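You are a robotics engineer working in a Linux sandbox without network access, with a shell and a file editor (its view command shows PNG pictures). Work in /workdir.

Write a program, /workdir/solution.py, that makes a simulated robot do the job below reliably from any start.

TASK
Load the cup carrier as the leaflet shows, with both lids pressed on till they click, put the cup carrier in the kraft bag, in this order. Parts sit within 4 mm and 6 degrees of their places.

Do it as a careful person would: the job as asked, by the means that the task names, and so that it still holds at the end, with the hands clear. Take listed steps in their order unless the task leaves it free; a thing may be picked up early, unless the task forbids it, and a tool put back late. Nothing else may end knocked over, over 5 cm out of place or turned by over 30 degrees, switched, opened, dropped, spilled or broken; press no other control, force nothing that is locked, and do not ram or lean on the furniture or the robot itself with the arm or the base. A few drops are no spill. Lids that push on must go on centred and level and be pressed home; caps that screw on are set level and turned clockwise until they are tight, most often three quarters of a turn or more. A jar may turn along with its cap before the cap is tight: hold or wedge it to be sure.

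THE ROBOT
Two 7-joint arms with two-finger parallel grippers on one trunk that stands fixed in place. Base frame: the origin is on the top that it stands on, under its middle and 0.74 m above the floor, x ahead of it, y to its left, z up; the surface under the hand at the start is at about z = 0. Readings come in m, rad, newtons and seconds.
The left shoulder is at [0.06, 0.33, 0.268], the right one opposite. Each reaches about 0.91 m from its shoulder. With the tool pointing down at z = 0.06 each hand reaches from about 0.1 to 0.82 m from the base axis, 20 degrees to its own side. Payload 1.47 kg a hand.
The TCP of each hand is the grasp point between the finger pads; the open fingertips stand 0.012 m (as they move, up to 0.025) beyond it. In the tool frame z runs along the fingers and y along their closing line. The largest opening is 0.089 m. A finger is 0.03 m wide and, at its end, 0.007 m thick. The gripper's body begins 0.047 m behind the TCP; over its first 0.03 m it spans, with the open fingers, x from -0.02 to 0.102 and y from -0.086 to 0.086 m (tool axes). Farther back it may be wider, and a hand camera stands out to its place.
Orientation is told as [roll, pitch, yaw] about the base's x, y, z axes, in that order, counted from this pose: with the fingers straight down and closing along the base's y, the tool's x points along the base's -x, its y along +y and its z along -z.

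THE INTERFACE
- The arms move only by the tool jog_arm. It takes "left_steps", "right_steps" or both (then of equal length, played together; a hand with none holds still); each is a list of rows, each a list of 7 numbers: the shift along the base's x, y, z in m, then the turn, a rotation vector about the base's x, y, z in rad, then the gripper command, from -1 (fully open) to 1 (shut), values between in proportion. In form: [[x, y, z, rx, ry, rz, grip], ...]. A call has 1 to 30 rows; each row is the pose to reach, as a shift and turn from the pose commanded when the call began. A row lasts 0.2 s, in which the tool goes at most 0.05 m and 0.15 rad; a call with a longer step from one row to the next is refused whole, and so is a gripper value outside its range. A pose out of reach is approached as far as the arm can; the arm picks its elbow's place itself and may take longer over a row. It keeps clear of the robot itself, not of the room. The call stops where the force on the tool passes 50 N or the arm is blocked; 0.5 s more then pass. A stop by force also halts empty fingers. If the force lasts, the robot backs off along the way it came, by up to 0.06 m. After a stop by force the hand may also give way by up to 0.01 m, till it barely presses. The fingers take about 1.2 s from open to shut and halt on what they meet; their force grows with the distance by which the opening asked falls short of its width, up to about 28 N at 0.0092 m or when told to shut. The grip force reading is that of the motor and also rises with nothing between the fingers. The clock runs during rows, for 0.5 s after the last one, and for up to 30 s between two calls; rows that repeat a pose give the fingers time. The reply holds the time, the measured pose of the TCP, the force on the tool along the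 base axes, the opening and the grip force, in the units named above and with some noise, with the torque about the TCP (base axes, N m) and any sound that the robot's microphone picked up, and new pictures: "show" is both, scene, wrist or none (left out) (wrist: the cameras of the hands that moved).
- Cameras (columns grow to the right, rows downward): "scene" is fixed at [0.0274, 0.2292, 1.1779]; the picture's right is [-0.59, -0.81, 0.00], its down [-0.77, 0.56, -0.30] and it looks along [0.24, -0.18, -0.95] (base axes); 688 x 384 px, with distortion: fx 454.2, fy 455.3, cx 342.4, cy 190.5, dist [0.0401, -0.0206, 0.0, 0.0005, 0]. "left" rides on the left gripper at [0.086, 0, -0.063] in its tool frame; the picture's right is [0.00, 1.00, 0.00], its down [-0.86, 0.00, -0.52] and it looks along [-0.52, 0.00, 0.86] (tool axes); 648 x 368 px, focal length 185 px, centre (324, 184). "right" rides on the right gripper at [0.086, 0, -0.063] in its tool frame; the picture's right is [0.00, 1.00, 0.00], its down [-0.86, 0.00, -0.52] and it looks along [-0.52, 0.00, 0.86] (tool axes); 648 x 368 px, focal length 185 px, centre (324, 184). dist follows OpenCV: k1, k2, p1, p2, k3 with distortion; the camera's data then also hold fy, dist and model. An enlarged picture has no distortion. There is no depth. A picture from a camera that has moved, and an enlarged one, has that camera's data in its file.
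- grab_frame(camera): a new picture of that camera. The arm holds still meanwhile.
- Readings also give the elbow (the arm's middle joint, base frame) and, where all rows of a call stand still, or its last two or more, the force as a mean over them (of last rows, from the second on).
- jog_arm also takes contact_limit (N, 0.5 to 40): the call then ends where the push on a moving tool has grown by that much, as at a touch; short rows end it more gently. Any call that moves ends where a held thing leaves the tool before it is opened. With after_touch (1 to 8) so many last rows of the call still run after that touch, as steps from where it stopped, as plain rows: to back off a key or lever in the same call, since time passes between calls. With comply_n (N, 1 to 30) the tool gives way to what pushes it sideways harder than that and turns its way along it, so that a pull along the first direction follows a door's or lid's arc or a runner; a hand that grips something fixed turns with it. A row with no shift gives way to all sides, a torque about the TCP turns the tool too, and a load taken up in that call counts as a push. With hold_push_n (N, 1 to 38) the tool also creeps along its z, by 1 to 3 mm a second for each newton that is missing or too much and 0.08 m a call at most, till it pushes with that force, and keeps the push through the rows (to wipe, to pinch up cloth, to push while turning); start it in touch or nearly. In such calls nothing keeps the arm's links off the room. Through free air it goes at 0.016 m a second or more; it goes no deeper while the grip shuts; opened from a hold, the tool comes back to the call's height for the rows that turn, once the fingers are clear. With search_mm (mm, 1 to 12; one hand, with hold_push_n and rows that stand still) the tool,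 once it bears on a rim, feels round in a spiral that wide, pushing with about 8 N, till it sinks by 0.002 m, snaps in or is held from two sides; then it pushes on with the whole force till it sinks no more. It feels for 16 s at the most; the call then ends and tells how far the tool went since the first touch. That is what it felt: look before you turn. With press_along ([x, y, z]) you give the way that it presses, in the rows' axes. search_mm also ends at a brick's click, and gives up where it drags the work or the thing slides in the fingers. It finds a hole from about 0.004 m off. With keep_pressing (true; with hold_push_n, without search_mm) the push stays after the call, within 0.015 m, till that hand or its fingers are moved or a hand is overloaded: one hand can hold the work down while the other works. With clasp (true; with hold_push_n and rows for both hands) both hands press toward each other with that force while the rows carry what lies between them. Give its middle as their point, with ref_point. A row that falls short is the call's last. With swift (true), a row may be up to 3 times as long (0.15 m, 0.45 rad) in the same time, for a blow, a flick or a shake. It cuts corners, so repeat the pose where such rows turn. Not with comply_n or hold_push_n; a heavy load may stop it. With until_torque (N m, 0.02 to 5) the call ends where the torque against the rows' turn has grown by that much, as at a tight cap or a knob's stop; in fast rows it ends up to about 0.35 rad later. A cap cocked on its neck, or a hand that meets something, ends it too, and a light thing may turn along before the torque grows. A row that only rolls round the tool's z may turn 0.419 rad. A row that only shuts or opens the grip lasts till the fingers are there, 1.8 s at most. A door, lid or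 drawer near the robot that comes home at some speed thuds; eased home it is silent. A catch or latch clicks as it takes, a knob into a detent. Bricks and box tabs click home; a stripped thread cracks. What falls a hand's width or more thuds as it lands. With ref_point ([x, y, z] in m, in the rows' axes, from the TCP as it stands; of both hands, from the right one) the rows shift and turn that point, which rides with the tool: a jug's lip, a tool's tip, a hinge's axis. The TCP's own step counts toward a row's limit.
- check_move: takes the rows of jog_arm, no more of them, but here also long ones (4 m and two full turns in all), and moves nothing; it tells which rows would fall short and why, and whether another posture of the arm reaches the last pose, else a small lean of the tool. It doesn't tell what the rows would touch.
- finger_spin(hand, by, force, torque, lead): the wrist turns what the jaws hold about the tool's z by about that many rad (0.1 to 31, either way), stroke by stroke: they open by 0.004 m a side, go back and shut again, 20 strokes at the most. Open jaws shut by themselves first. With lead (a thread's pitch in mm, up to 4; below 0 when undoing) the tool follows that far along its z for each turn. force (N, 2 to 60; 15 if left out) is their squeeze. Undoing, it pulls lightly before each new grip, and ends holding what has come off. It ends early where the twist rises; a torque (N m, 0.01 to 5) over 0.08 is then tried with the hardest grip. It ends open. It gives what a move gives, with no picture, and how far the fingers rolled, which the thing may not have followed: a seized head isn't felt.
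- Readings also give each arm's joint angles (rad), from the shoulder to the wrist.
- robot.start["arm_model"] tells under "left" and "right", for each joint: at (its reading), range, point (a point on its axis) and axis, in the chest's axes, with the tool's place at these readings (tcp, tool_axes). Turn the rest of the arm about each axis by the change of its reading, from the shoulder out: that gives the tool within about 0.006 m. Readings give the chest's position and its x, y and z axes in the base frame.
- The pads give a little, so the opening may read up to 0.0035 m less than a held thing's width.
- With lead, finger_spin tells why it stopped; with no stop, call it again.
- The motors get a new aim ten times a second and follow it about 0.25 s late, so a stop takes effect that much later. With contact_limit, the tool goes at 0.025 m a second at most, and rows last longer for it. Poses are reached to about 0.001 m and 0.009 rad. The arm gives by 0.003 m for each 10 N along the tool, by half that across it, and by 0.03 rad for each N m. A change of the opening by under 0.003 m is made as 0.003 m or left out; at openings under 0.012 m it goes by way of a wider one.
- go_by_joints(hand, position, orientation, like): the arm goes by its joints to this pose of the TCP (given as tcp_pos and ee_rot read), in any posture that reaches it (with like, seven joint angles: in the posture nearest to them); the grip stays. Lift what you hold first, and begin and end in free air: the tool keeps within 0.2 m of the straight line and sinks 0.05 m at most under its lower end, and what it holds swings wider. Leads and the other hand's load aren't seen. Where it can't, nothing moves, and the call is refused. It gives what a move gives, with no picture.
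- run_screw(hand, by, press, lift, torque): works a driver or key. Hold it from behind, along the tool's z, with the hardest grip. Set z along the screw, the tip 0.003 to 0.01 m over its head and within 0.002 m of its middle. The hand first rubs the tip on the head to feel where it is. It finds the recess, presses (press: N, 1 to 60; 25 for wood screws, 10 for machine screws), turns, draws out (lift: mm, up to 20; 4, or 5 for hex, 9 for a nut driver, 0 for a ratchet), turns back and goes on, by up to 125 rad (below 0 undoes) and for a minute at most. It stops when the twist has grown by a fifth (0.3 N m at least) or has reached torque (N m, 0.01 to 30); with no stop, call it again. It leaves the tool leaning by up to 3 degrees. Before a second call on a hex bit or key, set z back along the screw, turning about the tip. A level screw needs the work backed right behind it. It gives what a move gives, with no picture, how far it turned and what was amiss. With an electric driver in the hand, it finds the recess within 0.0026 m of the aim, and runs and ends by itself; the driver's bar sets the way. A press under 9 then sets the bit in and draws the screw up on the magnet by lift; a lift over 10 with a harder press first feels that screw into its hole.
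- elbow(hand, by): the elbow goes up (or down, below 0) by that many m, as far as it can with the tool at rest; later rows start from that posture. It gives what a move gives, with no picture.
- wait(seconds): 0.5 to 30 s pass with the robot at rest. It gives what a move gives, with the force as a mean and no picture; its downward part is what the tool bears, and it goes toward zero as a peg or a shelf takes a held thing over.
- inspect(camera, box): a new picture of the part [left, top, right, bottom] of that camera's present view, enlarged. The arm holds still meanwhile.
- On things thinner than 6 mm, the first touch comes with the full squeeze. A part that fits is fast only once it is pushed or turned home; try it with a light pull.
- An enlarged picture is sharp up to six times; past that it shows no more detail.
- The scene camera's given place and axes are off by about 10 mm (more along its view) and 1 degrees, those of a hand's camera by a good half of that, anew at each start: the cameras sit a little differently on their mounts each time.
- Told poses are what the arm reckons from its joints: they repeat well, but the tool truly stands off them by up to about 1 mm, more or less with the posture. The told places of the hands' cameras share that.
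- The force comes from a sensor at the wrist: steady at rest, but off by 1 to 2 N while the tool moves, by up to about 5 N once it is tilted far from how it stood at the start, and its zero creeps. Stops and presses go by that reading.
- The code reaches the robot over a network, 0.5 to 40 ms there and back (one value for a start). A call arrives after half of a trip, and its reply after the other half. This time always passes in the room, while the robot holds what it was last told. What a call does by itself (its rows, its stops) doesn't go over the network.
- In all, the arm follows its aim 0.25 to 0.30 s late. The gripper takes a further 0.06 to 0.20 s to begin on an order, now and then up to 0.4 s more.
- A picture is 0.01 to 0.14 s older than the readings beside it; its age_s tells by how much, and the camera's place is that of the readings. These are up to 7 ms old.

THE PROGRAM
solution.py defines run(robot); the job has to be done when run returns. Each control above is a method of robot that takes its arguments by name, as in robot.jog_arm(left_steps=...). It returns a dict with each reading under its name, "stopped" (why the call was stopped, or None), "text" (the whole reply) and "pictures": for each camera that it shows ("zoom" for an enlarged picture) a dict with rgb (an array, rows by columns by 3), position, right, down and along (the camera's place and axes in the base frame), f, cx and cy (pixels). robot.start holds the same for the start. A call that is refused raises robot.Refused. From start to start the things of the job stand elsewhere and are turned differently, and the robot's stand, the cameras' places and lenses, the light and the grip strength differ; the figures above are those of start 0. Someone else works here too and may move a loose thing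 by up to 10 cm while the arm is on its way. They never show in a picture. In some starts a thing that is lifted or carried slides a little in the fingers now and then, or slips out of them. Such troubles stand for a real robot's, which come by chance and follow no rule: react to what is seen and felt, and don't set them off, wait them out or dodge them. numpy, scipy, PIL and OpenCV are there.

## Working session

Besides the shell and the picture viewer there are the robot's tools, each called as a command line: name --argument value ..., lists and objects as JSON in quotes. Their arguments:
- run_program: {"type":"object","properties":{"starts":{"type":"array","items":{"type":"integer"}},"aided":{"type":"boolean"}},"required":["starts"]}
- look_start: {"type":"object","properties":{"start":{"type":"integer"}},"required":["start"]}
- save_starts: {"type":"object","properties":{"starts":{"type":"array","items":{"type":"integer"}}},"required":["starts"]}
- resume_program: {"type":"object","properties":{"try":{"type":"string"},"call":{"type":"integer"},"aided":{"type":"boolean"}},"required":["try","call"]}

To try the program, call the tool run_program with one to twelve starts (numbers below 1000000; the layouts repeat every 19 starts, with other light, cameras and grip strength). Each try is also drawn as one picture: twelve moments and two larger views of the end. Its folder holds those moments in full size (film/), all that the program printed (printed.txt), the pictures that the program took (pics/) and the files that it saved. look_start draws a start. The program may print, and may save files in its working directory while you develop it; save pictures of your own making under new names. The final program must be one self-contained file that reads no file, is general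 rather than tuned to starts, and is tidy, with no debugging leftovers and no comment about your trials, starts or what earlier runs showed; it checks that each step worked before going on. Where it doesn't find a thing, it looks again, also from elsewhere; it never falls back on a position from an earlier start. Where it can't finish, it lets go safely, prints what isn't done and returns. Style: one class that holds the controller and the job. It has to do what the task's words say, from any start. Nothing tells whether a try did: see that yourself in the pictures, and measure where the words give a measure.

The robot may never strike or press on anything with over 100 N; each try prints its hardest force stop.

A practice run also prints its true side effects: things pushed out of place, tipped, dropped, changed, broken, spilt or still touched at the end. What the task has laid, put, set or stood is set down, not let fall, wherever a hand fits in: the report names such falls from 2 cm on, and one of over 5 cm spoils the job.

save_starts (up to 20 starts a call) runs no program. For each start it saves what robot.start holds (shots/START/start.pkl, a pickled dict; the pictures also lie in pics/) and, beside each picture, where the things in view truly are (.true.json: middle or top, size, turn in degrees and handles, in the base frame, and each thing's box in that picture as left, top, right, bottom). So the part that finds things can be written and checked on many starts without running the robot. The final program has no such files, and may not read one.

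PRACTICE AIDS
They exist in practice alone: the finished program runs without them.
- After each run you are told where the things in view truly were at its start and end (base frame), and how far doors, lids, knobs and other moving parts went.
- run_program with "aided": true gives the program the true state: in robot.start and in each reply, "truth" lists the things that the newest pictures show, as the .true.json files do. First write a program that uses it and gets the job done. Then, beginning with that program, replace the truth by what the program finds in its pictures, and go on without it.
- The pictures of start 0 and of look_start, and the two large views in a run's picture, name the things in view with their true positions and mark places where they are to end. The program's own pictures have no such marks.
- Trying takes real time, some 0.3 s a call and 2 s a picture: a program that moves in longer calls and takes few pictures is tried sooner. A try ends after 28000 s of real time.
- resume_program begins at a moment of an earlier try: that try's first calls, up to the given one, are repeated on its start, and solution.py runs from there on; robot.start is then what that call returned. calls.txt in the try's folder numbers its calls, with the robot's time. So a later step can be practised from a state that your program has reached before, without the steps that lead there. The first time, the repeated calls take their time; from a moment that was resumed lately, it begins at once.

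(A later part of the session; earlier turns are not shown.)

run_program --starts '[100,103,104,105,106,107,108,109,110,111,112,113]' --aided true

```text
start 100: the program ran to its end; ended at 630 s after 460 calls; force stops 0; side effects: none; picture: runs/050_start100/film.png
truly, at the start (base frame, m): cup carrier middle [0.347, -0.094, 0.089], turned -12.0 degrees; black tea cup middle [0.41, 0.303, 0.058], turned -78.0 degrees; syrup vial middle [0.353, 0.425, 0.035], turned 5.0 degrees; green tea cup middle [0.205, 0.323, 0.058], turned -161.0 degrees; paper-wrapped straw middle [0.315, 0.193, 0.08], turned -94.0 degrees; paper-wrapped straw middle [0.265, 0.196, 0.08], turned -94.0 degrees; napkin bundle middle [0.19, 0.202, 0.05], turned 176.0 degrees; sip lid middle [0.2, 0.068, 0.01], turned 85.0 degrees; sip lid middle [0.335, 0.081, 0.01], turned -120.0 degrees; kraft bag middle [0.259, -0.41, 0.075]; leaflet middle [0.603, -0.057, 0.133], turned -93.0 degrees; straw stand middle [0.24, 0.198, 0.02], turned 176.0 degrees
truly, at the end (base frame, m): cup carrier middle [0.257, -0.41, 0.089], turned -91.0 degrees; black tea cup middle [0.239, -0.358, 0.07], turned 101.0 degrees; syrup vial middle [0.294, -0.362, 0.047], turned 57.0 degrees; green tea cup middle [0.238, -0.463, 0.07], turned 132.0 degrees; syrup vial middle [0.293, -0.461, 0.047], turned -124.0 degrees; paper-wrapped straw middle [0.295, -0.331, 0.087], turned 75.0 degrees; paper-wrapped straw middle [0.292, -0.49, 0.087], turned 59.0 degrees; napkin bundle middle [0.294, -0.412, 0.057], turned -90.0 degrees; sip lid middle [0.238, -0.463, 0.132], turned 81.0 degrees; sip lid middle [0.239, -0.358, 0.132], turned -91.0 degrees; kraft bag middle [0.257, -0.409, 0.07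]
find again cup 212
not in cup 252
find again lid 275

start 103: the program ran to its end; ended at 893 s after 588 calls; force stops 0; side effects: none; picture: runs/050_start103/film.png
truly, at the start (base frame, m): cup carrier middle [0.325, -0.205, 0.089], turned -54.0 degrees; black tea cup middle [0.21, 0.291, 0.058], turned 32.0 degrees; syrup vial middle [0.416, 0.217, 0.035], turned 80.0 degrees; green tea cup middle [0.306, -0.016, 0.058], turned 8.0 degrees; syrup vial middle [0.415, 0.124, 0.035], turned 33.0 degrees; paper-wrapped straw middle [0.272, 0.17, 0.08], turned -102.0 degrees; paper-wrapped straw middle [0.223, 0.181, 0.08], turned -102.0 degrees; napkin bundle middle [0.15, 0.197, 0.05], turned 168.0 degrees; sip lid middle [0.164, -0.001, 0.01], turned 160.0 degrees; sip lid middle [0.29, 0.079, 0.01], turned -62.0 degrees; kraft bag middle [0.259, -0.46, 0.075]
truly, at the end (base frame, m): cup carrier middle [0.27, -0.46, 0.089], turned -90.0 degrees; black tea cup middle [0.252, -0.408, 0.07], turned 152.0 degrees; syrup vial middle [0.307, -0.41, 0.047], turned -160.0 degrees; green tea cup middle [0.252, -0.512, 0.07], turned -127.0 degrees; syrup vial middle [0.306, -0.509, 0.047], turned 28.0 degrees; paper-wrapped straw middle [0.306, -0.541, 0.087], turned 164.0 degrees; paper-wrapped straw middle [0.306, -0.38, 0.087], turned 119.0 degrees; napkin bundle middle [0.307, -0.458, 0.057], turned -89.0 degrees; sip lid middle [0.252, -0.408, 0.132], turned 39.0 degrees; sip lid middle [0.252, -0.512, 0.132], turned 163.0 degrees; kraft bag middle [0.261, -0.462, 0.075]
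not in napkin 166
not in napkin 175
find again carrier 176
not in napkin 203
not in napkin 210
not in napkin 217
not in napkin 224
not in napkin 231
not in napkin 238
not in napkin 245
find again napkin 252
shifted napkin 296
not in carrier 521

start 104: the program ran to its end; ended at 697 s after 484 calls; force stops 0; side effects: none; picture: runs/050_start104/film.png
truly, at the start (base frame, m): cup carrier middle [0.32, -0.163, 0.089], turned -18.0 degrees; black tea cup middle [0.13, 0.096, 0.058], turned 106.0 degrees; syrup vial middle [0.466, 0.288, 0.035], turned -145.0 degrees; green tea cup middle [0.272, 0.108, 0.058], turned 107.0 degrees; syrup vial middle [0.485, 0.233, 0.035], turned -135.0 degrees; paper-wrapped straw middle [0.317, 0.228, 0.08], turned -90.0 degrees; paper-wrapped straw middle [0.267, 0.228, 0.08], turned -90.0 degrees; napkin bundle middle [0.192, 0.228, 0.05], turned -180.0 degrees; sip lid middle [0.352, 0.336, 0.01], turned -130.0 degrees; sip lid middle [0.027, 0.226, 0.01], turned 107.0 degrees; kraft bag middle [0.259, -0.41, 0.075]
truly, at the end (base frame, m): cup carrier middle [0.267, -0.411, 0.089], turned -90.0 degrees; black tea cup middle [0.25, -0.358, 0.07], turned 120.0 degrees; syrup vial middle [0.304, -0.459, 0.047], turned 140.0 degrees; green tea cup middle [0.25, -0.463, 0.07], turned -58.0 degrees; syrup vial middle [0.303, -0.361, 0.047], turned -121.0 degrees; paper-wrapped straw middle [0.303, -0.491, 0.087], turned -180.0 degrees; paper-wrapped straw middle [0.303, -0.329, 0.087], turned -88.0 degrees; napkin bundle middle [0.304, -0.411, 0.057], turned -90.0 degrees; sip lid middle [0.25, -0.463, 0.132], turned 51.0 degrees; sip lid middle [0.25, -0.358, 0.132], turned 137.0 degrees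; kraft bag middle [0.255, -0.411, 0.075]
find again cup 182
not in carrier 447

start 105: the program ran to its end; ended at 553 s after 390 calls; force stops 0; side effects: none; picture: runs/050_start105/film.png
truly, at the start (base frame, m): cup carrier middle [0.189, -0.148, 0.089], turned 74.0 degrees; black tea cup middle [0.345, -0.001, 0.058], turned 6.0 degrees; syrup vial middle [0.166, 0.313, 0.035], turned 154.0 degrees; green tea cup middle [0.413, 0.236, 0.058], turned 28.0 degrees; syrup vial middle [0.106, 0.05, 0.035], turned 164.0 degrees; paper-wrapped straw middle [0.293, 0.249, 0.08], turned -85.0 degrees; paper-wrapped straw middle [0.243, 0.245, 0.08], turned -85.0 degrees; napkin bundle middle [0.168, 0.238, 0.05], turned -175.0 degrees; sip lid middle [0.326, 0.11, 0.01], turned 15.0 degrees; sip lid middle [0.396, 0.383, 0.01], turned -28.0 degrees; kraft bag middle [0.259, -0.41, 0.075]; leaflet middle [0.607, 0.049, 0.133], turned -95.0 degrees
truly, at the end (base frame, m): cup carrier middle [0.255, -0.41, 0.089], turned 90.0 degrees; black tea cup middle [0.272, -0.463, 0.07], turned -129.0 degrees; syrup vial middle [0.217, -0.46, 0.047], turned -12.0 degrees; green tea cup middle [0.272, -0.358, 0.07], turned 44.0 degrees; syrup vial middle [0.218, -0.362, 0.047], turned -105.0 degrees; paper-wrapped straw middle [0.218, -0.492, 0.087], turned 90.0 degrees; paper-wrapped straw middle [0.219, -0.331, 0.087], turned -135.0 degrees; napkin bundle middle [0.218, -0.411, 0.057], turned 90.0 degrees; sip lid middle [0.272, -0.463, 0.132], turned -90.0 degrees; sip lid middle [0.272, -0.358, 0.132], turned -178.0 degrees; kraft bag middle [0.256, -0.413, 0.075]

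start 106: the program ran to its end; ended at 656 s after 491 calls; force stops 0; side effects: none; picture: runs/050_start106/film.png
truly, at the start (base frame, m): cup carrier middle [0.228, 0.077, 0.089], turned -47.0 degrees; black tea cup middle [0.245, 0.263, 0.058], turned 172.0 degrees; syrup vial middle [0.437, 0.378, 0.035], turned -9.0 degrees; green tea cup middle [0.373, 0.625, 0.058], turned -21.0 degrees; syrup vial middle [0.018, 0.601, 0.035], turned -83.0 degrees; paper-wrapped straw middle [0.35, 0.42, 0.08], turned -108.0 degrees; paper-wrapped straw middle [0.302, 0.435, 0.08], turned -108.0 degrees; napkin bundle middle [0.231, 0.458, 0.05], turned 162.0 degrees; sip lid middle [0.346, 0.337, 0.01], turned -175.0 degrees; sip lid middle [0.352, 0.246, 0.01], turned 175.0 degrees; kraft bag middle [0.259, -0.21, 0.075]
truly, at the end (base frame, m): cup carrier middle [0.257, -0.21, 0.089], turned -90.0 degrees; black tea cup middle [0.24, -0.157, 0.07], turned 157.0 degrees; syrup vial middle [0.294, -0.161, 0.047], turned 170.0 degrees; syrup vial middle [0.294, -0.259, 0.047], turned 99.0 degrees; paper-wrapped straw middle [0.294, -0.13, 0.087], turned 149.0 degrees; napkin bundle middle [0.295, -0.209, 0.057], turned 90.0 degrees; sip lid middle [0.24, -0.157, 0.132], turned 73.0 degrees; kraft bag middle [0.258, -0.21, 0.075]
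truly, parts that move: light switch rocker turns from -7 (shut) to 7 (open) degrees: 7 at the start, 7 to 7 on the way, 7 at the end
find again vial 109
find again cup 252
find again carrier 337

start 107: the program ran to its end; ended at 754 s after 503 calls; force stops 0; side effects: none; picture: runs/050_start107/film.png
truly, at the start (base frame, m): cup carrier middle [0.287, -0.255, 0.089], turned 128.0 degrees; black tea cup middle [0.278, -0.087, 0.058], turned -111.0 degrees; syrup vial middle [0.387, 0.254, 0.035], turned -139.0 degrees; green tea cup middle [-0.014, 0.202, 0.058], turned -95.0 degrees; syrup vial middle [0.31, 0.237, 0.035], turned -160.0 degrees; paper-wrapped straw middle [0.376, 0.142, 0.08], turned -75.0 degrees; paper-wrapped straw middle [0.328, 0.128, 0.08], turned -75.0 degrees; napkin bundle middle [0.255, 0.109, 0.05], turned -165.0 degrees; sip lid middle [0.089, -0.165, 0.01], turned -157.0 degrees; sip lid middle [0.119, 0.044, 0.01], turned -6.0 degrees; kraft bag middle [0.259, -0.51, 0.075]
truly, at the end (base frame, m): cup carrier middle [0.268, -0.509, 0.089], turned 89.0 degrees; black tea cup middle [0.285, -0.561, 0.07], turned 38.0 degrees; syrup vial middle [0.232, -0.46, 0.047], turned -35.0 degrees; green tea cup middle [0.285, -0.456, 0.07], turned 131.0 degrees; syrup vial middle [0.231, -0.557, 0.047], turned -131.0 degrees; paper-wrapped straw middle [0.232, -0.589, 0.087], turned 74.0 degrees; paper-wrapped straw middle [0.233, -0.428, 0.087], turned 29.0 degrees; napkin bundle middle [0.232, -0.51, 0.057], turned -91.0 degrees; sip lid middle [0.285, -0.561, 0.132], turned 127.0 degrees; sip lid middle [0.285, -0.456, 0.132], turned -52.0 degrees; kraft bag middle [0.261, -0.512, 0.075]
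shifted carrier 176
not in cup 249
find again lid 308

start 108: the program ran to its end; ended at 443 s after 283 calls; force stops 0; side effects: carrier was dropped, not set down; cup carrier was let fall 7 cm into its place; picture: runs/050_start108/film.png
truly, at the start (base frame, m): cup carrier middle [0.264, 0.013, 0.089], turned -171.0 degrees; black tea cup middle [0.386, 0.186, 0.058], turned -62.0 degrees; syrup vial middle [0.12, 0.574, 0.035], turned 135.0 degrees; green tea cup middle [0.26, 0.252, 0.058], turned -32.0 degrees; syrup vial middle [0.381, 0.425, 0.035], turned 130.0 degrees; paper-wrapped straw middle [0.287, 0.444, 0.08], turned -69.0 degrees; paper-wrapped straw middle [0.241, 0.426, 0.08], turned -69.0 degrees; napkin bundle middle [0.17, 0.399, 0.05], turned -159.0 degrees; sip lid middle [0.061, 0.158, 0.01], turned 154.0 degrees; sip lid middle [0.233, 0.561, 0.01], turned -73.0 degrees; kraft bag middle [0.259, -0.21, 0.075]
truly, at the end (base frame, m): cup carrier middle [0.242, 0.047, 0.089], turned -169.0 degrees; black tea cup middle [0.386, 0.186, 0.058], turned -62.0 degrees; syrup vial middle [0.199, 0.002, 0.047], turned -142.0 degrees; green tea cup middle [0.26, 0.252, 0.058], turned -32.0 degrees; paper-wrapped straw middle [0.287, 0.444, 0.08], turned -69.0 degrees; paper-wrapped straw middle [0.241, 0.426, 0.08], turned -69.0 degrees; napkin bundle middle [0.17, 0.399, 0.05], turned -159.0 degrees; sip lid middle [0.061, 0.158, 0.01], turned 154.0 degrees; sip lid middle [0.233, 0.561, 0.01], turned -73.0 degrees; kraft bag middle [0.259, -0.21, 0.075]
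find again carrier 200
find again vial 234
push napkin 280
Stopped, since no hand can bring a napkin to its place. Not in place: napkin, cup, cup, lid, lid, straw, straw, carrier.

start 109: the program ran to its end; ended at 588 s after 406 calls; force stops 0; side effects: none; picture: runs/050_start109/film.png
truly, at the start (base frame, m): cup carrier middle [0.147, -0.124, 0.089], turned -70.0 degrees; black tea cup middle [0.356, -0.148, 0.058], turned -57.0 degrees; syrup vial middle [0.409, 0.314, 0.035], turned 92.0 degrees; green tea cup middle [0.4, 0.098, 0.058], turned -91.0 degrees; syrup vial middle [0.158, 0.175, 0.035], turned 84.0 degrees; paper-wrapped straw middle [0.346, 0.248, 0.08], turned -88.0 degrees; paper-wrapped straw middle [0.296, 0.246, 0.08], turned -88.0 degrees; napkin bundle middle [0.221, 0.244, 0.05], turned -178.0 degrees; sip lid middle [0.24, 0.091, 0.01], turned -64.0 degrees; sip lid middle [0.242, 0.346, 0.01], turned -102.0 degrees; kraft bag middle [0.259, -0.41, 0.075]
truly, at the end (base frame, m): cup carrier middle [0.258, -0.41, 0.089], turned -91.0 degrees; black tea cup middle [0.242, -0.359, 0.07], turned -87.0 degrees; syrup vial middle [0.295, -0.46, 0.047], turned 32.0 degrees; green tea cup middle [0.24, -0.461, 0.07], turned -61.0 degrees; syrup vial middle [0.296, -0.361, 0.047], turned -156.0 degrees; paper-wrapped straw middle [0.295, -0.33, 0.087], turned 75.0 degrees; paper-wrapped straw middle [0.293, -0.491, 0.087], turned -117.0 degrees; napkin bundle middle [0.296, -0.409, 0.057], turned -91.0 degrees; sip lid middle [0.24, -0.461, 0.132], turned -154.0 degrees; sip lid middle [0.242, -0.359, 0.132], turned -133.0 degrees; kraft bag middle [0.258, -0.41, 0.075]

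start 110: the program ran to its end; ended at 552 s after 389 calls; force stops 0; side effects: none; picture: runs/050_start110/film.png
truly, at the start (base frame, m): cup carrier middle [0.263, 0.04, 0.089], turned 14.0 degrees; black tea cup middle [0.247, 0.243, 0.058], turned -111.0 degrees; syrup vial middle [0.198, 0.162, 0.035], turned -136.0 degrees; green tea cup middle [0.21, 0.573, 0.058], turned -101.0 degrees; syrup vial middle [0.283, 0.525, 0.035], turned 47.0 degrees; paper-wrapped straw middle [0.423, 0.398, 0.08], turned -84.0 degrees; paper-wrapped straw middle [0.373, 0.393, 0.08], turned -84.0 degrees; napkin bundle middle [0.298, 0.385, 0.05], turned -174.0 degrees; sip lid middle [0.409, 0.181, 0.01], turned -40.0 degrees; sip lid middle [0.131, 0.434, 0.01], turned 46.0 degrees; kraft bag middle [0.259, -0.21, 0.075]
truly, at the end (base frame, m): cup carrier middle [0.257, -0.209, 0.089], turned -90.0 degrees; black tea cup middle [0.239, -0.156, 0.07], turned 114.0 degrees; syrup vial middle [0.294, -0.159, 0.047], turned 14.0 degrees; green tea cup middle [0.241, -0.261, 0.07], turned 169.0 degrees; syrup vial middle [0.294, -0.258, 0.047], turned -74.0 degrees; paper-wrapped straw middle [0.294, -0.128, 0.087], turned 45.0 degrees; paper-wrapped straw middle [0.294, -0.289, 0.087], turned 89.0 degrees; napkin bundle middle [0.293, -0.21, 0.057], turned 90.0 degrees; sip lid middle [0.241, -0.261, 0.132], turned 21.0 degrees; sip lid middle [0.239, -0.156, 0.132], turned -103.0 degrees; kraft bag middle [0.256, -0.21, 0.075]

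start 111: the program ran to its end; ended at 582 s after 414 calls; force stops 0; side effects: none; picture: runs/050_start111/film.png
truly, at the start (base frame, m): cup carrier middle [0.228, 0.124, 0.089], turned -20.0 degrees; black tea cup middle [0.317, 0.302, 0.058], turned -23.0 degrees; syrup vial middle [0.17, 0.686, 0.035], turned 77.0 degrees; green tea cup middle [0.346, 0.521, 0.058], turned 14.0 degrees; syrup vial middle [0.339, 0.388, 0.035], turned -17.0 degrees; paper-wrapped straw middle [0.269, 0.51, 0.08], turned -89.0 degrees; paper-wrapped straw middle [0.219, 0.509, 0.08], turned -89.0 degrees; napkin bundle middle [0.144, 0.508, 0.05], turned -179.0 degrees; sip lid middle [0.213, 0.359, 0.01], turned -163.0 degrees; sip lid middle [-0.008, 0.576, 0.01], turned -157.0 degrees; kraft bag middle [0.259, -0.11, 0.075]
truly, at the end (base frame, m): cup carrier middle [0.255, -0.113, 0.089], turned 91.0 degrees; black tea cup middle [0.272, -0.165, 0.07], turned -68.0 degrees; syrup vial middle [0.217, -0.064, 0.047], turned 79.0 degrees; green tea cup middle [0.27, -0.061, 0.07], turned 60.0 degrees; syrup vial middle [0.219, -0.162, 0.047], turned 14.0 degrees; paper-wrapped straw middle [0.219, -0.194, 0.087], turned -149.0 degrees; paper-wrapped straw middle [0.216, -0.033, 0.087], turned 46.0 degrees; napkin bundle middle [0.218, -0.112, 0.057], turned -89.0 degrees; sip lid middle [0.27, -0.061, 0.132], turned -88.0 degrees; sip lid middle [0.272, -0.165, 0.132], turned 173.0 degrees; kraft bag middle [0.258, -0.11, 0.075]
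find again lid 263

start 112: the program ran to its end; ended at 402 s after 222 calls; force stops 0; side effects: none; picture: runs/050_start112/film.png
truly, at the start (base frame, m): cup carrier middle [0.094, -0.202, 0.089], turned 3.0 degrees; black tea cup middle [0.269, -0.034, 0.058], turned -148.0 degrees; syrup vial middle [0.402, 0.242, 0.035], turned 128.0 degrees; green tea cup middle [0.203, 0.234, 0.058], turned 52.0 degrees; syrup vial middle [0.057, 0.137, 0.035], turned 116.0 degrees; paper-wrapped straw middle [0.375, 0.077, 0.08], turned -111.0 degrees; paper-wrapped straw middle [0.328, 0.094, 0.08], turned -111.0 degrees; napkin bundle middle [0.258, 0.121, 0.05], turned 159.0 degrees; sip lid middle [0.115, -0.001, 0.01], turned 41.0 degrees; sip lid middle [0.321, -0.267, 0.01], turned 32.0 degrees; kraft bag middle [0.259, -0.51, 0.075]; leaflet middle [0.54, 0.014, 0.133], turned -92.0 degrees
truly, at the end (base frame, m): cup carrier middle [0.301, -0.14, 0.089], turned -165.0 degrees; black tea cup middle [0.269, -0.034, 0.058], turned -148.0 degrees; syrup vial middle [0.262, -0.187, 0.047], turned -68.0 degrees; green tea cup middle [0.203, 0.234, 0.058], turned 52.0 degrees; syrup vial middle [0.358, -0.162, 0.047], turned -170.0 degrees; paper-wrapped straw middle [0.375, 0.077, 0.08], turned -111.0 degrees; paper-wrapped straw middle [0.328, 0.094, 0.08], turned -111.0 degrees; napkin bundle middle [0.311, -0.178, 0.057], turned -165.0 degrees; sip lid middle [0.115, -0.001, 0.01], turned 41.0 degrees; sip lid middle [0.321, -0.267, 0.01], turned 32.0 degrees; kraft bag middle [0.259, -0.51, 0.075]
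not in carrier 196
not in carrier 207
shifted carrier 220
Stopped, since row 17 steps farther than a row can; nothing moved. Not in place: cup, cup, lid, lid, straw, straw, carrier.

start 113: the program ran to its end; ended at 591 s after 421 calls; force stops 0; side effects: none; picture: runs/050_start113/film.png
truly, at the start (base frame, m): cup carrier middle [0.247, -0.188, 0.089], turned -77.0 degrees; black tea cup middle [0.333, 0.263, 0.058], turned -107.0 degrees; syrup vial middle [0.211, 0.322, 0.035], turned 61.0 degrees; green tea cup middle [0.406, -0.103, 0.058], turned -57.0 degrees; syrup vial middle [0.169, 0.045, 0.035], turned 152.0 degrees; paper-wrapped straw middle [0.345, 0.132, 0.08], turned -90.0 degrees; paper-wrapped straw middle [0.295, 0.132, 0.08], turned -90.0 degrees; napkin bundle middle [0.22, 0.131, 0.05], turned -180.0 degrees; sip lid middle [0.351, 0.022, 0.01], turned 127.0 degrees; sip lid middle [0.071, 0.156, 0.01], turned -178.0 degrees; kraft bag middle [0.259, -0.51, 0.075]
truly, at the end (base frame, m): cup carrier middle [0.256, -0.511, 0.089], turned 90.0 degrees; black tea cup middle [0.273, -0.562, 0.07], turned -63.0 degrees; syrup vial middle [0.218, -0.56, 0.047], turned -44.0 degrees; green tea cup middle [0.273, -0.459, 0.07], turned 77.0 degrees; syrup vial middle [0.219, -0.462, 0.047], turned 3.0 degrees; paper-wrapped straw middle [0.218, -0.591, 0.087], turned 44.0 degrees; paper-wrapped straw middle [0.219, -0.43, 0.087], turned 9.0 degrees; napkin bundle middle [0.219, -0.511, 0.057], turned 90.0 degrees; sip lid middle [0.273, -0.459, 0.132], turned 172.0 degrees; sip lid middle [0.273, -0.562, 0.132], turned -59.0 degrees; kraft bag middle [0.257, -0.512, 0.075]
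find again cup 184
```

```bash
cd /workdir; pgrep -af mc.py; cat /tmp/hard2.txt | tail -20; wc -l src/*.py; cat build.sh; cat dev/tr.sh; cat src/00_head.py src/10_things.py
```

```text
11090 /bin/sh dev/par2.sh dev/mc.py 0:vial:1 0:lid:5 1:vial:3 1:napkin:0 2:napkin:0 2:napkin:1 2:napkin:3 2:straw:0 3:napkin:2 3:lid:2 3:straw:3 4:napkin:2 4:napkin:4 4:cup:2 4:cup:4 4:straw:1 4:straw:2 5:napkin:4 5:napkin:5 5:cup:3 6:vial:2 6:vial:4 6:napkin:0 6:napkin:3 6:lid:2 7:vial:0 7:vial:3 8:napkin:1 9:napkin:4 9:straw:5 10:vial:4 10:vial:5 12:lid:3 12:straw:5 13:straw:1 14:napkin:5 15:napkin:5 15:cup:2 15:straw:5 16:napkin:1 16:napkin:2 17:lid:2 18:vial:5 18:napkin:1 18:napkin:3 18:napkin:5
11098 xargs -P2 -n1 python3 dev/mc.py
1:napkin:0 SHIFT nap l52/38 0.2/1.0 | nap r17/17 1.0/0.2 (0.30 0.18 up1) stand:9 cup:71 straw:76 9s
1:vial:3 PUSH l0 0.2 [0.048 0.013] | PUSH l0 0.0 [-0.048  0.013] | via r53/38 0.4/0.8 (0.36 0.15 up1) stand:0 napkin:24 straw:24 753s
2:napkin:0 SHIFT nap l26/26 0.1/1.0 | nap l17/17 1.0/0.2 (0.17 0.41 up2) stand:1 straw:27 straw:33 171s
2:napkin:1 nap l52/38 0.1/0.2 (0.07 0.59 up1) stand:8 straw:45 straw:86 73s
2:straw:0 str l40/50 0.3/1.0 (0.18 0.30 up1) LEFT:14 stand:32 straw:57 6s
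3:napkin:2 SHIFT car l0/0 1.0/1.0 | nap l29/61 0.8/0.2 (0.18 0.30 up1) lid:2 carrier:7 vial:17 22s
3:lid:2 SHIFT car l0/0 1.0/1.0 | lid l34/34 0.7/0.8 (0.16 0.28 up2) carrier:1 vial:13 LEFT:13 20s
2:napkin:3 NONE (0.14 0.39 up1) LEFT:1 stand:19 straw:42 77s
4:napkin:2 PUSH l32 0.0 [0.043 0.025] | NONE (-0.09 0.05 up0) stand:12 MAST:48 76s
3:straw:3 PUSH l0 0.1 [0.043 0.025] | str l0/90 0.2/0.4 (0.38 0.50 up1) stand:6 162s
4:napkin:4 SHIFT nap l14/76 0.1/0.4 | nap l17/17 1.0/0.2 (-0.13 0.11 up0) stand:1 straw:55 78s
4:cup:2 SHIFT cup l24/18 0.3/1.0 | SHIFT cup r29/61 0.9/0.4 | SHIFT car r0/0 1.0/1.0 | cup r0/0 1.0/0.5 (0.18 -0.08 up1) cup:13 MAST:45 lid:85 538s
4:cup:4 cup l39/50 0.0/0.1 (0.04 -0.09 up1) MAST:30 cup:89 625s
4:straw:1 NONE (-0.02 0.07 up1) stand:20 MAST:26 140s
5:napkin:4 SHIFT cup l0/0 1.0/1.0 | nap l52/38 0.2/0.9 (0.33 0.27 up1) stand:1 straw:29 cup:32 90s
5:napkin:5 SHIFT cup l17/17 1.0/1.0 | SHIFT nap l29/61 0.5/1.0 | nap l17/17 1.0/0.2 (0.22 0.29 up0) cup:3 LEFT:11 stand:48 36s
4:straw:2 str r0/90 0.1/1.0 (-0.04 0.33 up1) LEFT:33 stand:38 straw:70 171s
5:cup:3 PUSH l49 0.0 [ 0.097 -0.026] | cup l49/38 0.7/0.9 (0.17 0.32 up1) LEFT:1 stand:80 33s
6:vial:4 NONE (0.23 0.28 up1) stand:5 napkin:29 cup:42 274s
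6:vial:2 SHIFT via r32/32 0.1/1.0 | via r0/90 1.0/0.5 (0.18 0.27 up1) stand:1 napkin:26 cup:39 390s
  190 src/00_head.py
   92 src/10_things.py
  146 src/12_edges.py
   98 src/15_class.py
   97 src/20_kin.py
  159 src/30_motion.py
  194 src/40_plan.py
  206 src/50_see.py
  182 src/60_find.py
  319 src/70_job.py
 1683 total
#!/bin/sh
# usage: build.sh [extra files]  -> solution.py
cd /workdir; cat src/[0-9]*.py > dev/sol.py; cat dev/sol.py "$@" > solution.py
#!/bin/sh
# tr.sh RUN START FROM TO
awk -v a=$3 -v b=$4 '$1>=a && $1<=b' /workdir/runs/$(printf %03d $1)_start$2/trace.txt | sed 's/the force on the tool changed by as much as was asked[^[]*/TOUCH /; s/; the commanded pose is now the measured one//; s/jog_arm stopped in/stop/' | cut -c1-190
"""Load the cup carrier as the leaflet shows, then put it in the kraft bag.

The hand cameras are calibrated on the scene, every thing is found by its edges, and each part is
measured again before it is gripped, in the fingers and over its place. One arm works at a time
while the other is parked behind the table. Lengths are in m, angles in rad, poses are 4 x 4
matrices, and the frame of a thing has its origin under the middle of its foot.
"""
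import heapq
import warnings
from collections import Counter
from contextlib import contextmanager, suppress
from itertools import combinations, islice, product
from types import SimpleNamespace

import cv2
import numpy as np
from scipy.ndimage import gaussian_filter1d, maximum_filter
from scipy.optimize import least_squares
from scipy.spatial import Delaunay
from scipy.spatial.distance import cdist
from scipy.spatial.transform import Rotation

warnings.filterwarnings("ignore", "Gimbal lock")

X, Y, Z = np.eye(3)
DOWN = np.diag([-1.0, 1.0, -1.0, 1.0])
SIDE = {"left": 1, "right": -1}
OTHER = {"left": "right", "right": "left"}
OPEN = 0.089
RELEASE = 0.011
GIVE = 0.0006
TIGHT = 0.1


# ---------------------------------------------------------------------------------- geometry

def pose(shift=(0, 0, 0), turn=(0, 0, 0)):
    """The pose made of a shift and a rotation vector."""
    matrix = np.eye(4)
    matrix[:3, :3] = Rotation.from_rotvec(np.array(turn, float)).as_matrix()
    matrix[:3, 3] = shift
    return matrix


def moved(frame, points):
    return points @ frame[:3, :3].T + frame[:3, 3]


def turn_between(start, end):
    """The rotation vector, in base axes, that takes one pose's axes to another's."""
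    return Rotation.from_matrix(end[..., :3, :3] @ np.swapaxes(start[..., :3, :3], -1, -2)).as_rotvec()


def lean(frame):
    return np.arccos(np.clip(frame[..., 2, 2], -1, 1))


def about(point, turn):
    """The turn about a point, as a pose."""
    return pose(point, turn) @ pose(-np.array(point))


def steadied(frame, pivot):
    """A frame with a slight lean taken out by a turn about one of its own points."""
    if lean(frame) > 0.15:
        return frame
    return pose(moved(frame, pivot), Z * np.arctan2(frame[1, 0] - frame[0, 1], frame[0, 0] + frame[1, 1])) @ pose(-pivot)


def unit(vectors):
    return vectors / np.maximum(np.linalg.norm(vectors, axis=-1, keepdims=True), 1e-12)


def eased(count):
    """Shares of a way, from 0 to 1 in so many steps, that begin and end slowly."""
    return (1 - np.cos(np.linspace(0, np.pi, count + 1))) / 2


def block(x, y, z, corner=0.0):
    """A solid spanning these ranges, its upright edges rounded: (pose, half sizes, corner radius)."""
    spans = np.array([x, y, z], float)
    return pose(spans.mean(1)), np.abs(spans[:, 1] - spans[:, 0]) / 2, corner


def post(radius, low, high, x=0.0):
    return block((x - radius, x + radius), (-radius, radius), (low, high), radius)


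def placed(frame, solids):
    return [(frame @ at, half, corner) for at, half, corner in solids]


def distance(points, solids):
    """Signed distance from points to the nearest of the solids."""
    nearest = np.full(points.shape[:-1], 1.0)
    for at, half, corner in solids:
        x, y, z = np.moveaxis(np.abs((points - at[:3, 3]) @ at[:3, :3]) - half + [corner, corner, 0], -1, 0)
        side = np.hypot(np.maximum(x, 0), np.maximum(y, 0)) + np.minimum(np.maximum(x, y), 0) - corner
        gap = np.hypot(np.maximum(side, 0), np.maximum(z, 0)) + np.minimum(np.maximum(side, z), 0)
        nearest = np.minimum(nearest, gap)
    return nearest


def hidden(points, eye, solids, grown):
    """Which points the solids, grown by so much, hide from the eye."""
    result = np.zeros(len(points), bool)
    for at, half, corner in solids:
        start, half = (eye - at[:3, 3]) @ at[:3, :3], np.maximum(half + grown, 3e-4)
        ray = (points - eye) @ at[:3, :3] + 1e-12
        cuts = np.sort([(half - start) / ray, (-half - start) / ray], 0)
        enter, leave = np.maximum(cuts[0].max(1), 0), np.minimum(cuts[1].min(1), 1)
        if corner and abs(corner + grown - half[0]) < 1e-6:
            nearest = np.clip(-ray[:, :2] @ start[:2] / (ray[:, :2] ** 2).sum(1), enter, leave)
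            leave[np.hypot(*(start + nearest[:, None] * ray)[:, :2].T) > half[0]] = -1
        result |= enter < leave
    return result


def skin(solids, spacing):
    """Points spread over the surfaces of solids."""
    clouds = []
    for at, half, corner in solids:
        grid = np.stack(np.meshgrid(*[np.linspace(-h, h, int(2 * h / spacing) + 2) for h in half]), -1).reshape(-1, 3)
        grid = grid[(np.abs(grid) > half - 1e-9).any(1)]
        core = np.clip(grid[:, :2], corner - half[:2], half[:2] - corner)
        out = grid[:, :2] - core
        grid[:, :2] = core + unit(out) * np.minimum(np.linalg.norm(out, axis=1, keepdims=True), corner)
        clouds.append(moved(at, grid))
    return np.vstack(clouds)


def beads(start, end, radius):
    """Spheres (x, y, z, radius) that fill a capsule."""
    count = int(np.linalg.norm(np.subtract(end, start)) / (0.8 * radius)) + 2
    return np.c_[np.linspace(start, end, count), np.full(count, radius)]


# ---------------------------------------------------------------------------------- the robot's shape

# Capsules of the left arm with all joints at zero, from its shoulder: (joints before it, from, to, radius).
LINKS = (
    (0, (0, 0, -0.25), (0, 0, -0.11), 0.052),
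    (0, (0, 0, -0.21), (0, 0, -0.2), 0.069),
    (0, (-0.05, 0, -0.245), (-0.09, 0, -0.245), 0.025),
    (1, (0, 0, -0.11), (0, 0, 0), 0.049),
    (2, (0, -0.066, 0), (0, -0.066, 0.1), 0.05),
    (2, (0, -0.03, 0.1), (0, 0, 0.11), 0.048),
    (2, (0, 0, 0.14), (0, 0, 0.2), 0.047),
    (3, (0, 0, 0.23), (0.0525, -0.025, 0.293), 0.047),
    (4, (0.0525, 0.02, 0.293), (0.0525, 0.068, 0.293), 0.046),
    (4, (0.03, 0.068, 0.32), (-0.025, 0.06, 0.38), 0.044),
    (4, (-0.025, 0, 0.38), (-0.025, 0, 0.47), 0.041),
    (5, (-0.025, 0.02, 0.5), (-0.025, 0.065, 0.56), 0.036),
    (5, (-0.025, 0.065, 0.59), (-0.025, 0.06, 0.635), 0.04),
    (6, (-0.025, 0, 0.635), (-0.101, 0, 0.64), 0.044),
    (6, (-0.101, 0, 0.67), (-0.101, 0, 0.72), 0.04),
)
MAST = np.vstack([beads((0, 0, 0.1), (-0.19, 0, 0.77), 0.027), beads((-0.13, 0, 0.09), (0.005, 0, 0.09), 0.037),
                  beads((-0.01, 0, 0.02), (-0.01, 0, 0.04), 0.047), beads((-0.13, -0.04, 0.8), (-0.13, 0.04, 0.8), 0.07)])
HAND_BODY = [block((-0.026, 0.035), (-0.053, 0.053), (-0.083, -0.047), 0.012),
             block((-0.038, 0.038), (-0.053, 0.053), (-0.175, -0.083), 0.025),
             block((-0.058, -0.03), (-0.016, 0.016), (-0.125, -0.08)), post(0.039, -0.25, -0.175)]
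HAND_CAMERA = [block((0.072, 0.112), (-0.017, 0.017), (-0.102, -0.06)),
               block((0.035, 0.08), (-0.008, 0.008), (-0.13, -0.088))]
HAND_SKIN = skin(HAND_BODY + HAND_CAMERA, 0.012)


def fingertip(opening):
    """How far the fingertips stand beyond the TCP."""
    return np.sqrt(0.0547 ** 2 - (opening / 2 - 0.0095) ** 2) - 0.03


def fingers(opening):
    tip, pad = fingertip(opening), opening / 2
    steps = ((0.016, 0.007, tip, tip - 0.008), (0.016, 0.0145, tip - 0.008, tip - 0.046),
             (0.014, 0.028, tip - 0.046, tip - 0.058), (0.014, 0.052 - 0.09 * opening, tip - 0.058, -0.085))
    return [block((-wide, wide), (side * pad, side * (pad + thick)), (front, back))
            for side in (1, -1) for wide, thick, front, back in steps]


def hand_beads(opening):
    """A coarse cover of the hand by spheres, in the tool frame."""
    tip, pad = fingertip(opening), opening / 2
    parts = [beads((-0.04, 0, -0.1), (0.093, 0, -0.082), 0.024)]
    for side in (1, -1):
        parts += [beads((0.004, side * 0.02, -0.075), (0, side * 0.014, -0.14), 0.037),
                  beads((0, side * (pad + 0.004), tip - 0.014), (0, side * (pad + 0.006), tip - 0.045), 0.016),
                  beads((0, side * (pad + 0.018), tip - 0.06), (0, side * (pad + 0.03), -0.065), 0.017)]
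    return np.vstack(parts)

# ---------------------------------------------------------------------------------- the things

BOARD = pose((0, -0.0965, 0.0095), X * 1.005)
SOLIDS = {
    "vial": [post(0.011, 0, 0.07)],
    "napkin": [block((-0.025, 0.025), (-0.007, 0.007), (0, 0.09))],
    "cup": [post(0.024, 0, 0.04), post(0.027, 0.04, 0.085), post(0.03, 0.085, 0.115)],
    "lid": [post(0.0325, 0, 0.008), post(0.026, 0.008, 0.02)],
    "straw": [post(0.005, 0, 0.15)],
    "stand": [block((-0.095, 0.095), (-0.0275, 0.0275), (0, 0.04))],
    "carrier": [block((-0.097, 0.097), (-0.057, 0.057), (0, 0.05)), block((-0.003, 0.003), (-0.049, 0.021), (0.05, 0.177))],
    "bag": [block((side * 0.088, side * 0.095), (-0.137, 0.137), (0, 0.16)) for side in (1, -1)]
           + [block((-0.095, 0.095), (side * 0.128, side * 0.137), (0, 0.16)) for side in (1, -1)],
    "leaflet": placed(BOARD, [block((-0.21, 0.21), (0, 0.297), (-0.16, 0))]),
}
BAG_HANDLES = block((-0.095, 0.19), (-0.065, 0.065), (0.15, 0.27))
WALL = block((-2, 2), (0.08, 1), (-1, 2))
# Until the wall has been seen, the arms stay inside the nearest places where it could stand.
UNSEEN = [solid for side in (1, 0, -1) for solid in placed(pose((0.06, 0.33 * side, 0), Z * side * np.pi / 4),
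                                                           [block((0.31 if side else 0.62, 1), (-2, 2), (-1, 2))])]
TABLE = block((-2, 2), (-2, 2), (-1, 0))
SKINS = {kind: skin(solids, 0.02) for kind, solids in SOLIDS.items()}
BEADS = {"vial": beads(Z * 0.008, Z * 0.06, 0.013), "straw": beads(Z * 0.006, Z * 0.145, 0.008),
         "cup": beads(Z * 0.02, Z * 0.09, 0.032), "lid": beads(Z * 0.01, Z * 0.011, 0.033),
         "napkin": np.vstack([beads((x, 0, 0.01), (x, 0, 0.08), 0.016) for x in (-0.014, 0.014)]),
         "carrier": np.vstack([beads((-0.075, y, z), (0.075, y, z), 0.027) for y in (-0.034, 0.034) for z in (0.025, 0.075, 0.125)])}
ROUND = np.array([pose(turn=Z * yaw) for yaw in np.radians(np.arange(0, 360, 15))])
SPINS = dict.fromkeys(("napkin", "carrier"), ROUND[::12])
# The lengths of the things that look the same from both ends.
REVERSIBLE = {"napkin": 0.09, "straw": 0.15}


def holds(point, depth, width, spread, cost, turns=ROUND[:1], tilts=(0, 0.15, 0.3, 0.45, 0.6)):
    """Upright and leaning ways to pinch a thing at a point, the fingers ending so far below it."""
    ways = []
    for turn, tilt in product(turns, np.union1d(tilts, np.negative(tilts))):
        aside = np.clip(0.02 * tilt, -0.008, 0.008)
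        bite = (depth - (0.016 - abs(aside)) * np.sin(abs(tilt))) / np.cos(tilt)
        tool = pose(point) @ turn @ pose(turn=Y * tilt) @ DOWN @ pose((aside, 0, bite - fingertip(width)))
        ways.append(SimpleNamespace(tool=tool, point=np.array(point), width=width, spread=spread, cost=cost * abs(tilt)))
    return sorted(ways, key=lambda way: way.cost)


def side_holds(kind, heights, depth, width, spread, turn=ROUND[0], edge=0.0):
    """Ways to pinch a thing that lies on its side, on its axis or so far above it."""
    turns = turn @ pose(turn=Y * np.pi / 2) @ ROUND[::12]
    ways = [way for height in heights for way in holds((edge, 0, height), depth, width, spread, 0.2, turns, (0, 0.25, 0.5, 0.7, 0.9))
            if distance(moved(way.tool, HAND_SKIN), SOLIDS[kind]).min() > 0.004]
    return sorted(ways, key=lambda way: way.cost)


HOLDS = {
    "vial": holds((0, 0, 0.061), 0.009, 0.022, 0.042, 0.5),
    "napkin": holds((0, 0, 0.083), 0.007, 0.05, 0.064, 0.9, ROUND[6:7], (0, 0.3, 0.6, 0.72, 0.84))
              + holds((0, 0, 0.079), 0.009, 0.014, 0.034, 0.9),
    "cup": holds((0, 0, 0.107), 0.011, 0.059, 0.082, 1),
    "lid": holds((0, 0, 0.015), 0.0052, 0.052, 0.074, 1.3),
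    "straw": holds((0, 0, 0.139), 0.009, 0.01, 0.044, 0.7),
    "carrier": holds((0, -0.014, 0.165), 0.011, 0.006, 0.022, 1, ROUND[6::12]),
}
SIDE_HOLDS = {
    "vial": side_holds("vial", (0.055, 0.035), 0.009, 0.022, 0.038) + side_holds("vial", (0.062, 0.01), 0.004, 0.022, 0.029),
    "napkin": side_holds("napkin", (0.07, 0.045), 0.0058, 0.05, 0.06, ROUND[6]) + side_holds("napkin", (0.08,), 0.001, 0.05, 0.057, ROUND[6])
              + side_holds("napkin", (0.075, 0.05), 0.007, 0.014, 0.024, edge=0.019),
    "lid": holds((0, 0, 0.004), 0.008, 0.065, 0.085, 1, [pose(turn=X * np.pi)]) + HOLDS["lid"],
    "cup": [way for height, width in ((0.075, 0.055), (0.098, 0.058), (0.045, 0.051))
            for way in side_holds("cup", (height,), 0.007, width, width + 0.013)],
    "straw": side_holds("straw", (0.125, 0.1, 0.07), 0.004, 0.01, 0.022) + side_holds("straw", (0.14,), 0.004, 0.01, 0.018),
}
PUSHES = holds((0, 0, 0.012), 0.009, 0, 0, 1, tilts=(0, 0.25, 0.55, 0.85))


def headroom(kind, frame):
    """How far a thing has to rise from this frame to pass over all others."""
    return (0.22 if kind == "lid" else 0.19) - moved(frame, SKINS[kind])[:, 2].min()


# The leaflet: the order of the parts and their seats in the carrier, the red cup's first.
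ORDER = ("vial", "napkin", "cup", "lid", "straw", "carrier")
SEATS = {"vial": [(0.049, 0.036, 0.012), (-0.049, 0.036, 0.012)], "napkin": [(0, 0.036, 0.012)],
         "cup": [(-0.0515, -0.0175, 0.012), (0.0515, -0.0175, 0.012)], "straw": [(0.08, 0.036, 0.012), (-0.08, 0.036, 0.012)]}
APPROACH = {"vial": 0.046, "napkin": 0.046, "cup": 0.05, "lid": 0.03, "straw": 0.046, "carrier": 0.17}
PLATE = 0.05
NUDGES = np.vstack([Z * 0, 0.0016 * ROUND[[0, 12, 4, 16, 8, 20], :3, 0]])
# The carrier comes down between the bag's handles and eases aside the one that leans over the opening.
BAG_ENTRY = np.array([(0.075, 0, 0.29), (0.075, 0, 0.235), (-0.01, 0, 0.265), (0, 0, 0.17), (0, 0, 0.08), (0, 0, 0)])
# Where a lid that has landed upside down passes from hand to hand, and a posture near that of either arm there.
MEETING, LEVEL = (0.25, -0.02, 0.5), (0.5, -1.1, -0.1, 2.7, 1.6, 1.2, 0.3)
STOCK = [("napkin", (0.05, 0, 0.005)), ("straw", (-0.025, 0, 0.005)), ("straw", (-0.075, 0, 0.005))]
COUNTS = {"leaflet": 1, "bag": 1, "carrier": 1, "stand": 1, "cup": 2, "lid": 2, "vial": 2}
SPOTS = {"right": [(0.3, -0.28), (0.26, -0.06), (0.3, -0.5), (0.42, -0.1), (0.1, -0.58)],
         "left": [(0.26, 0.06), (0.3, 0.28), (0.25, 0.52), (0.08, 0.58), (0.42, 0.2)]}
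```

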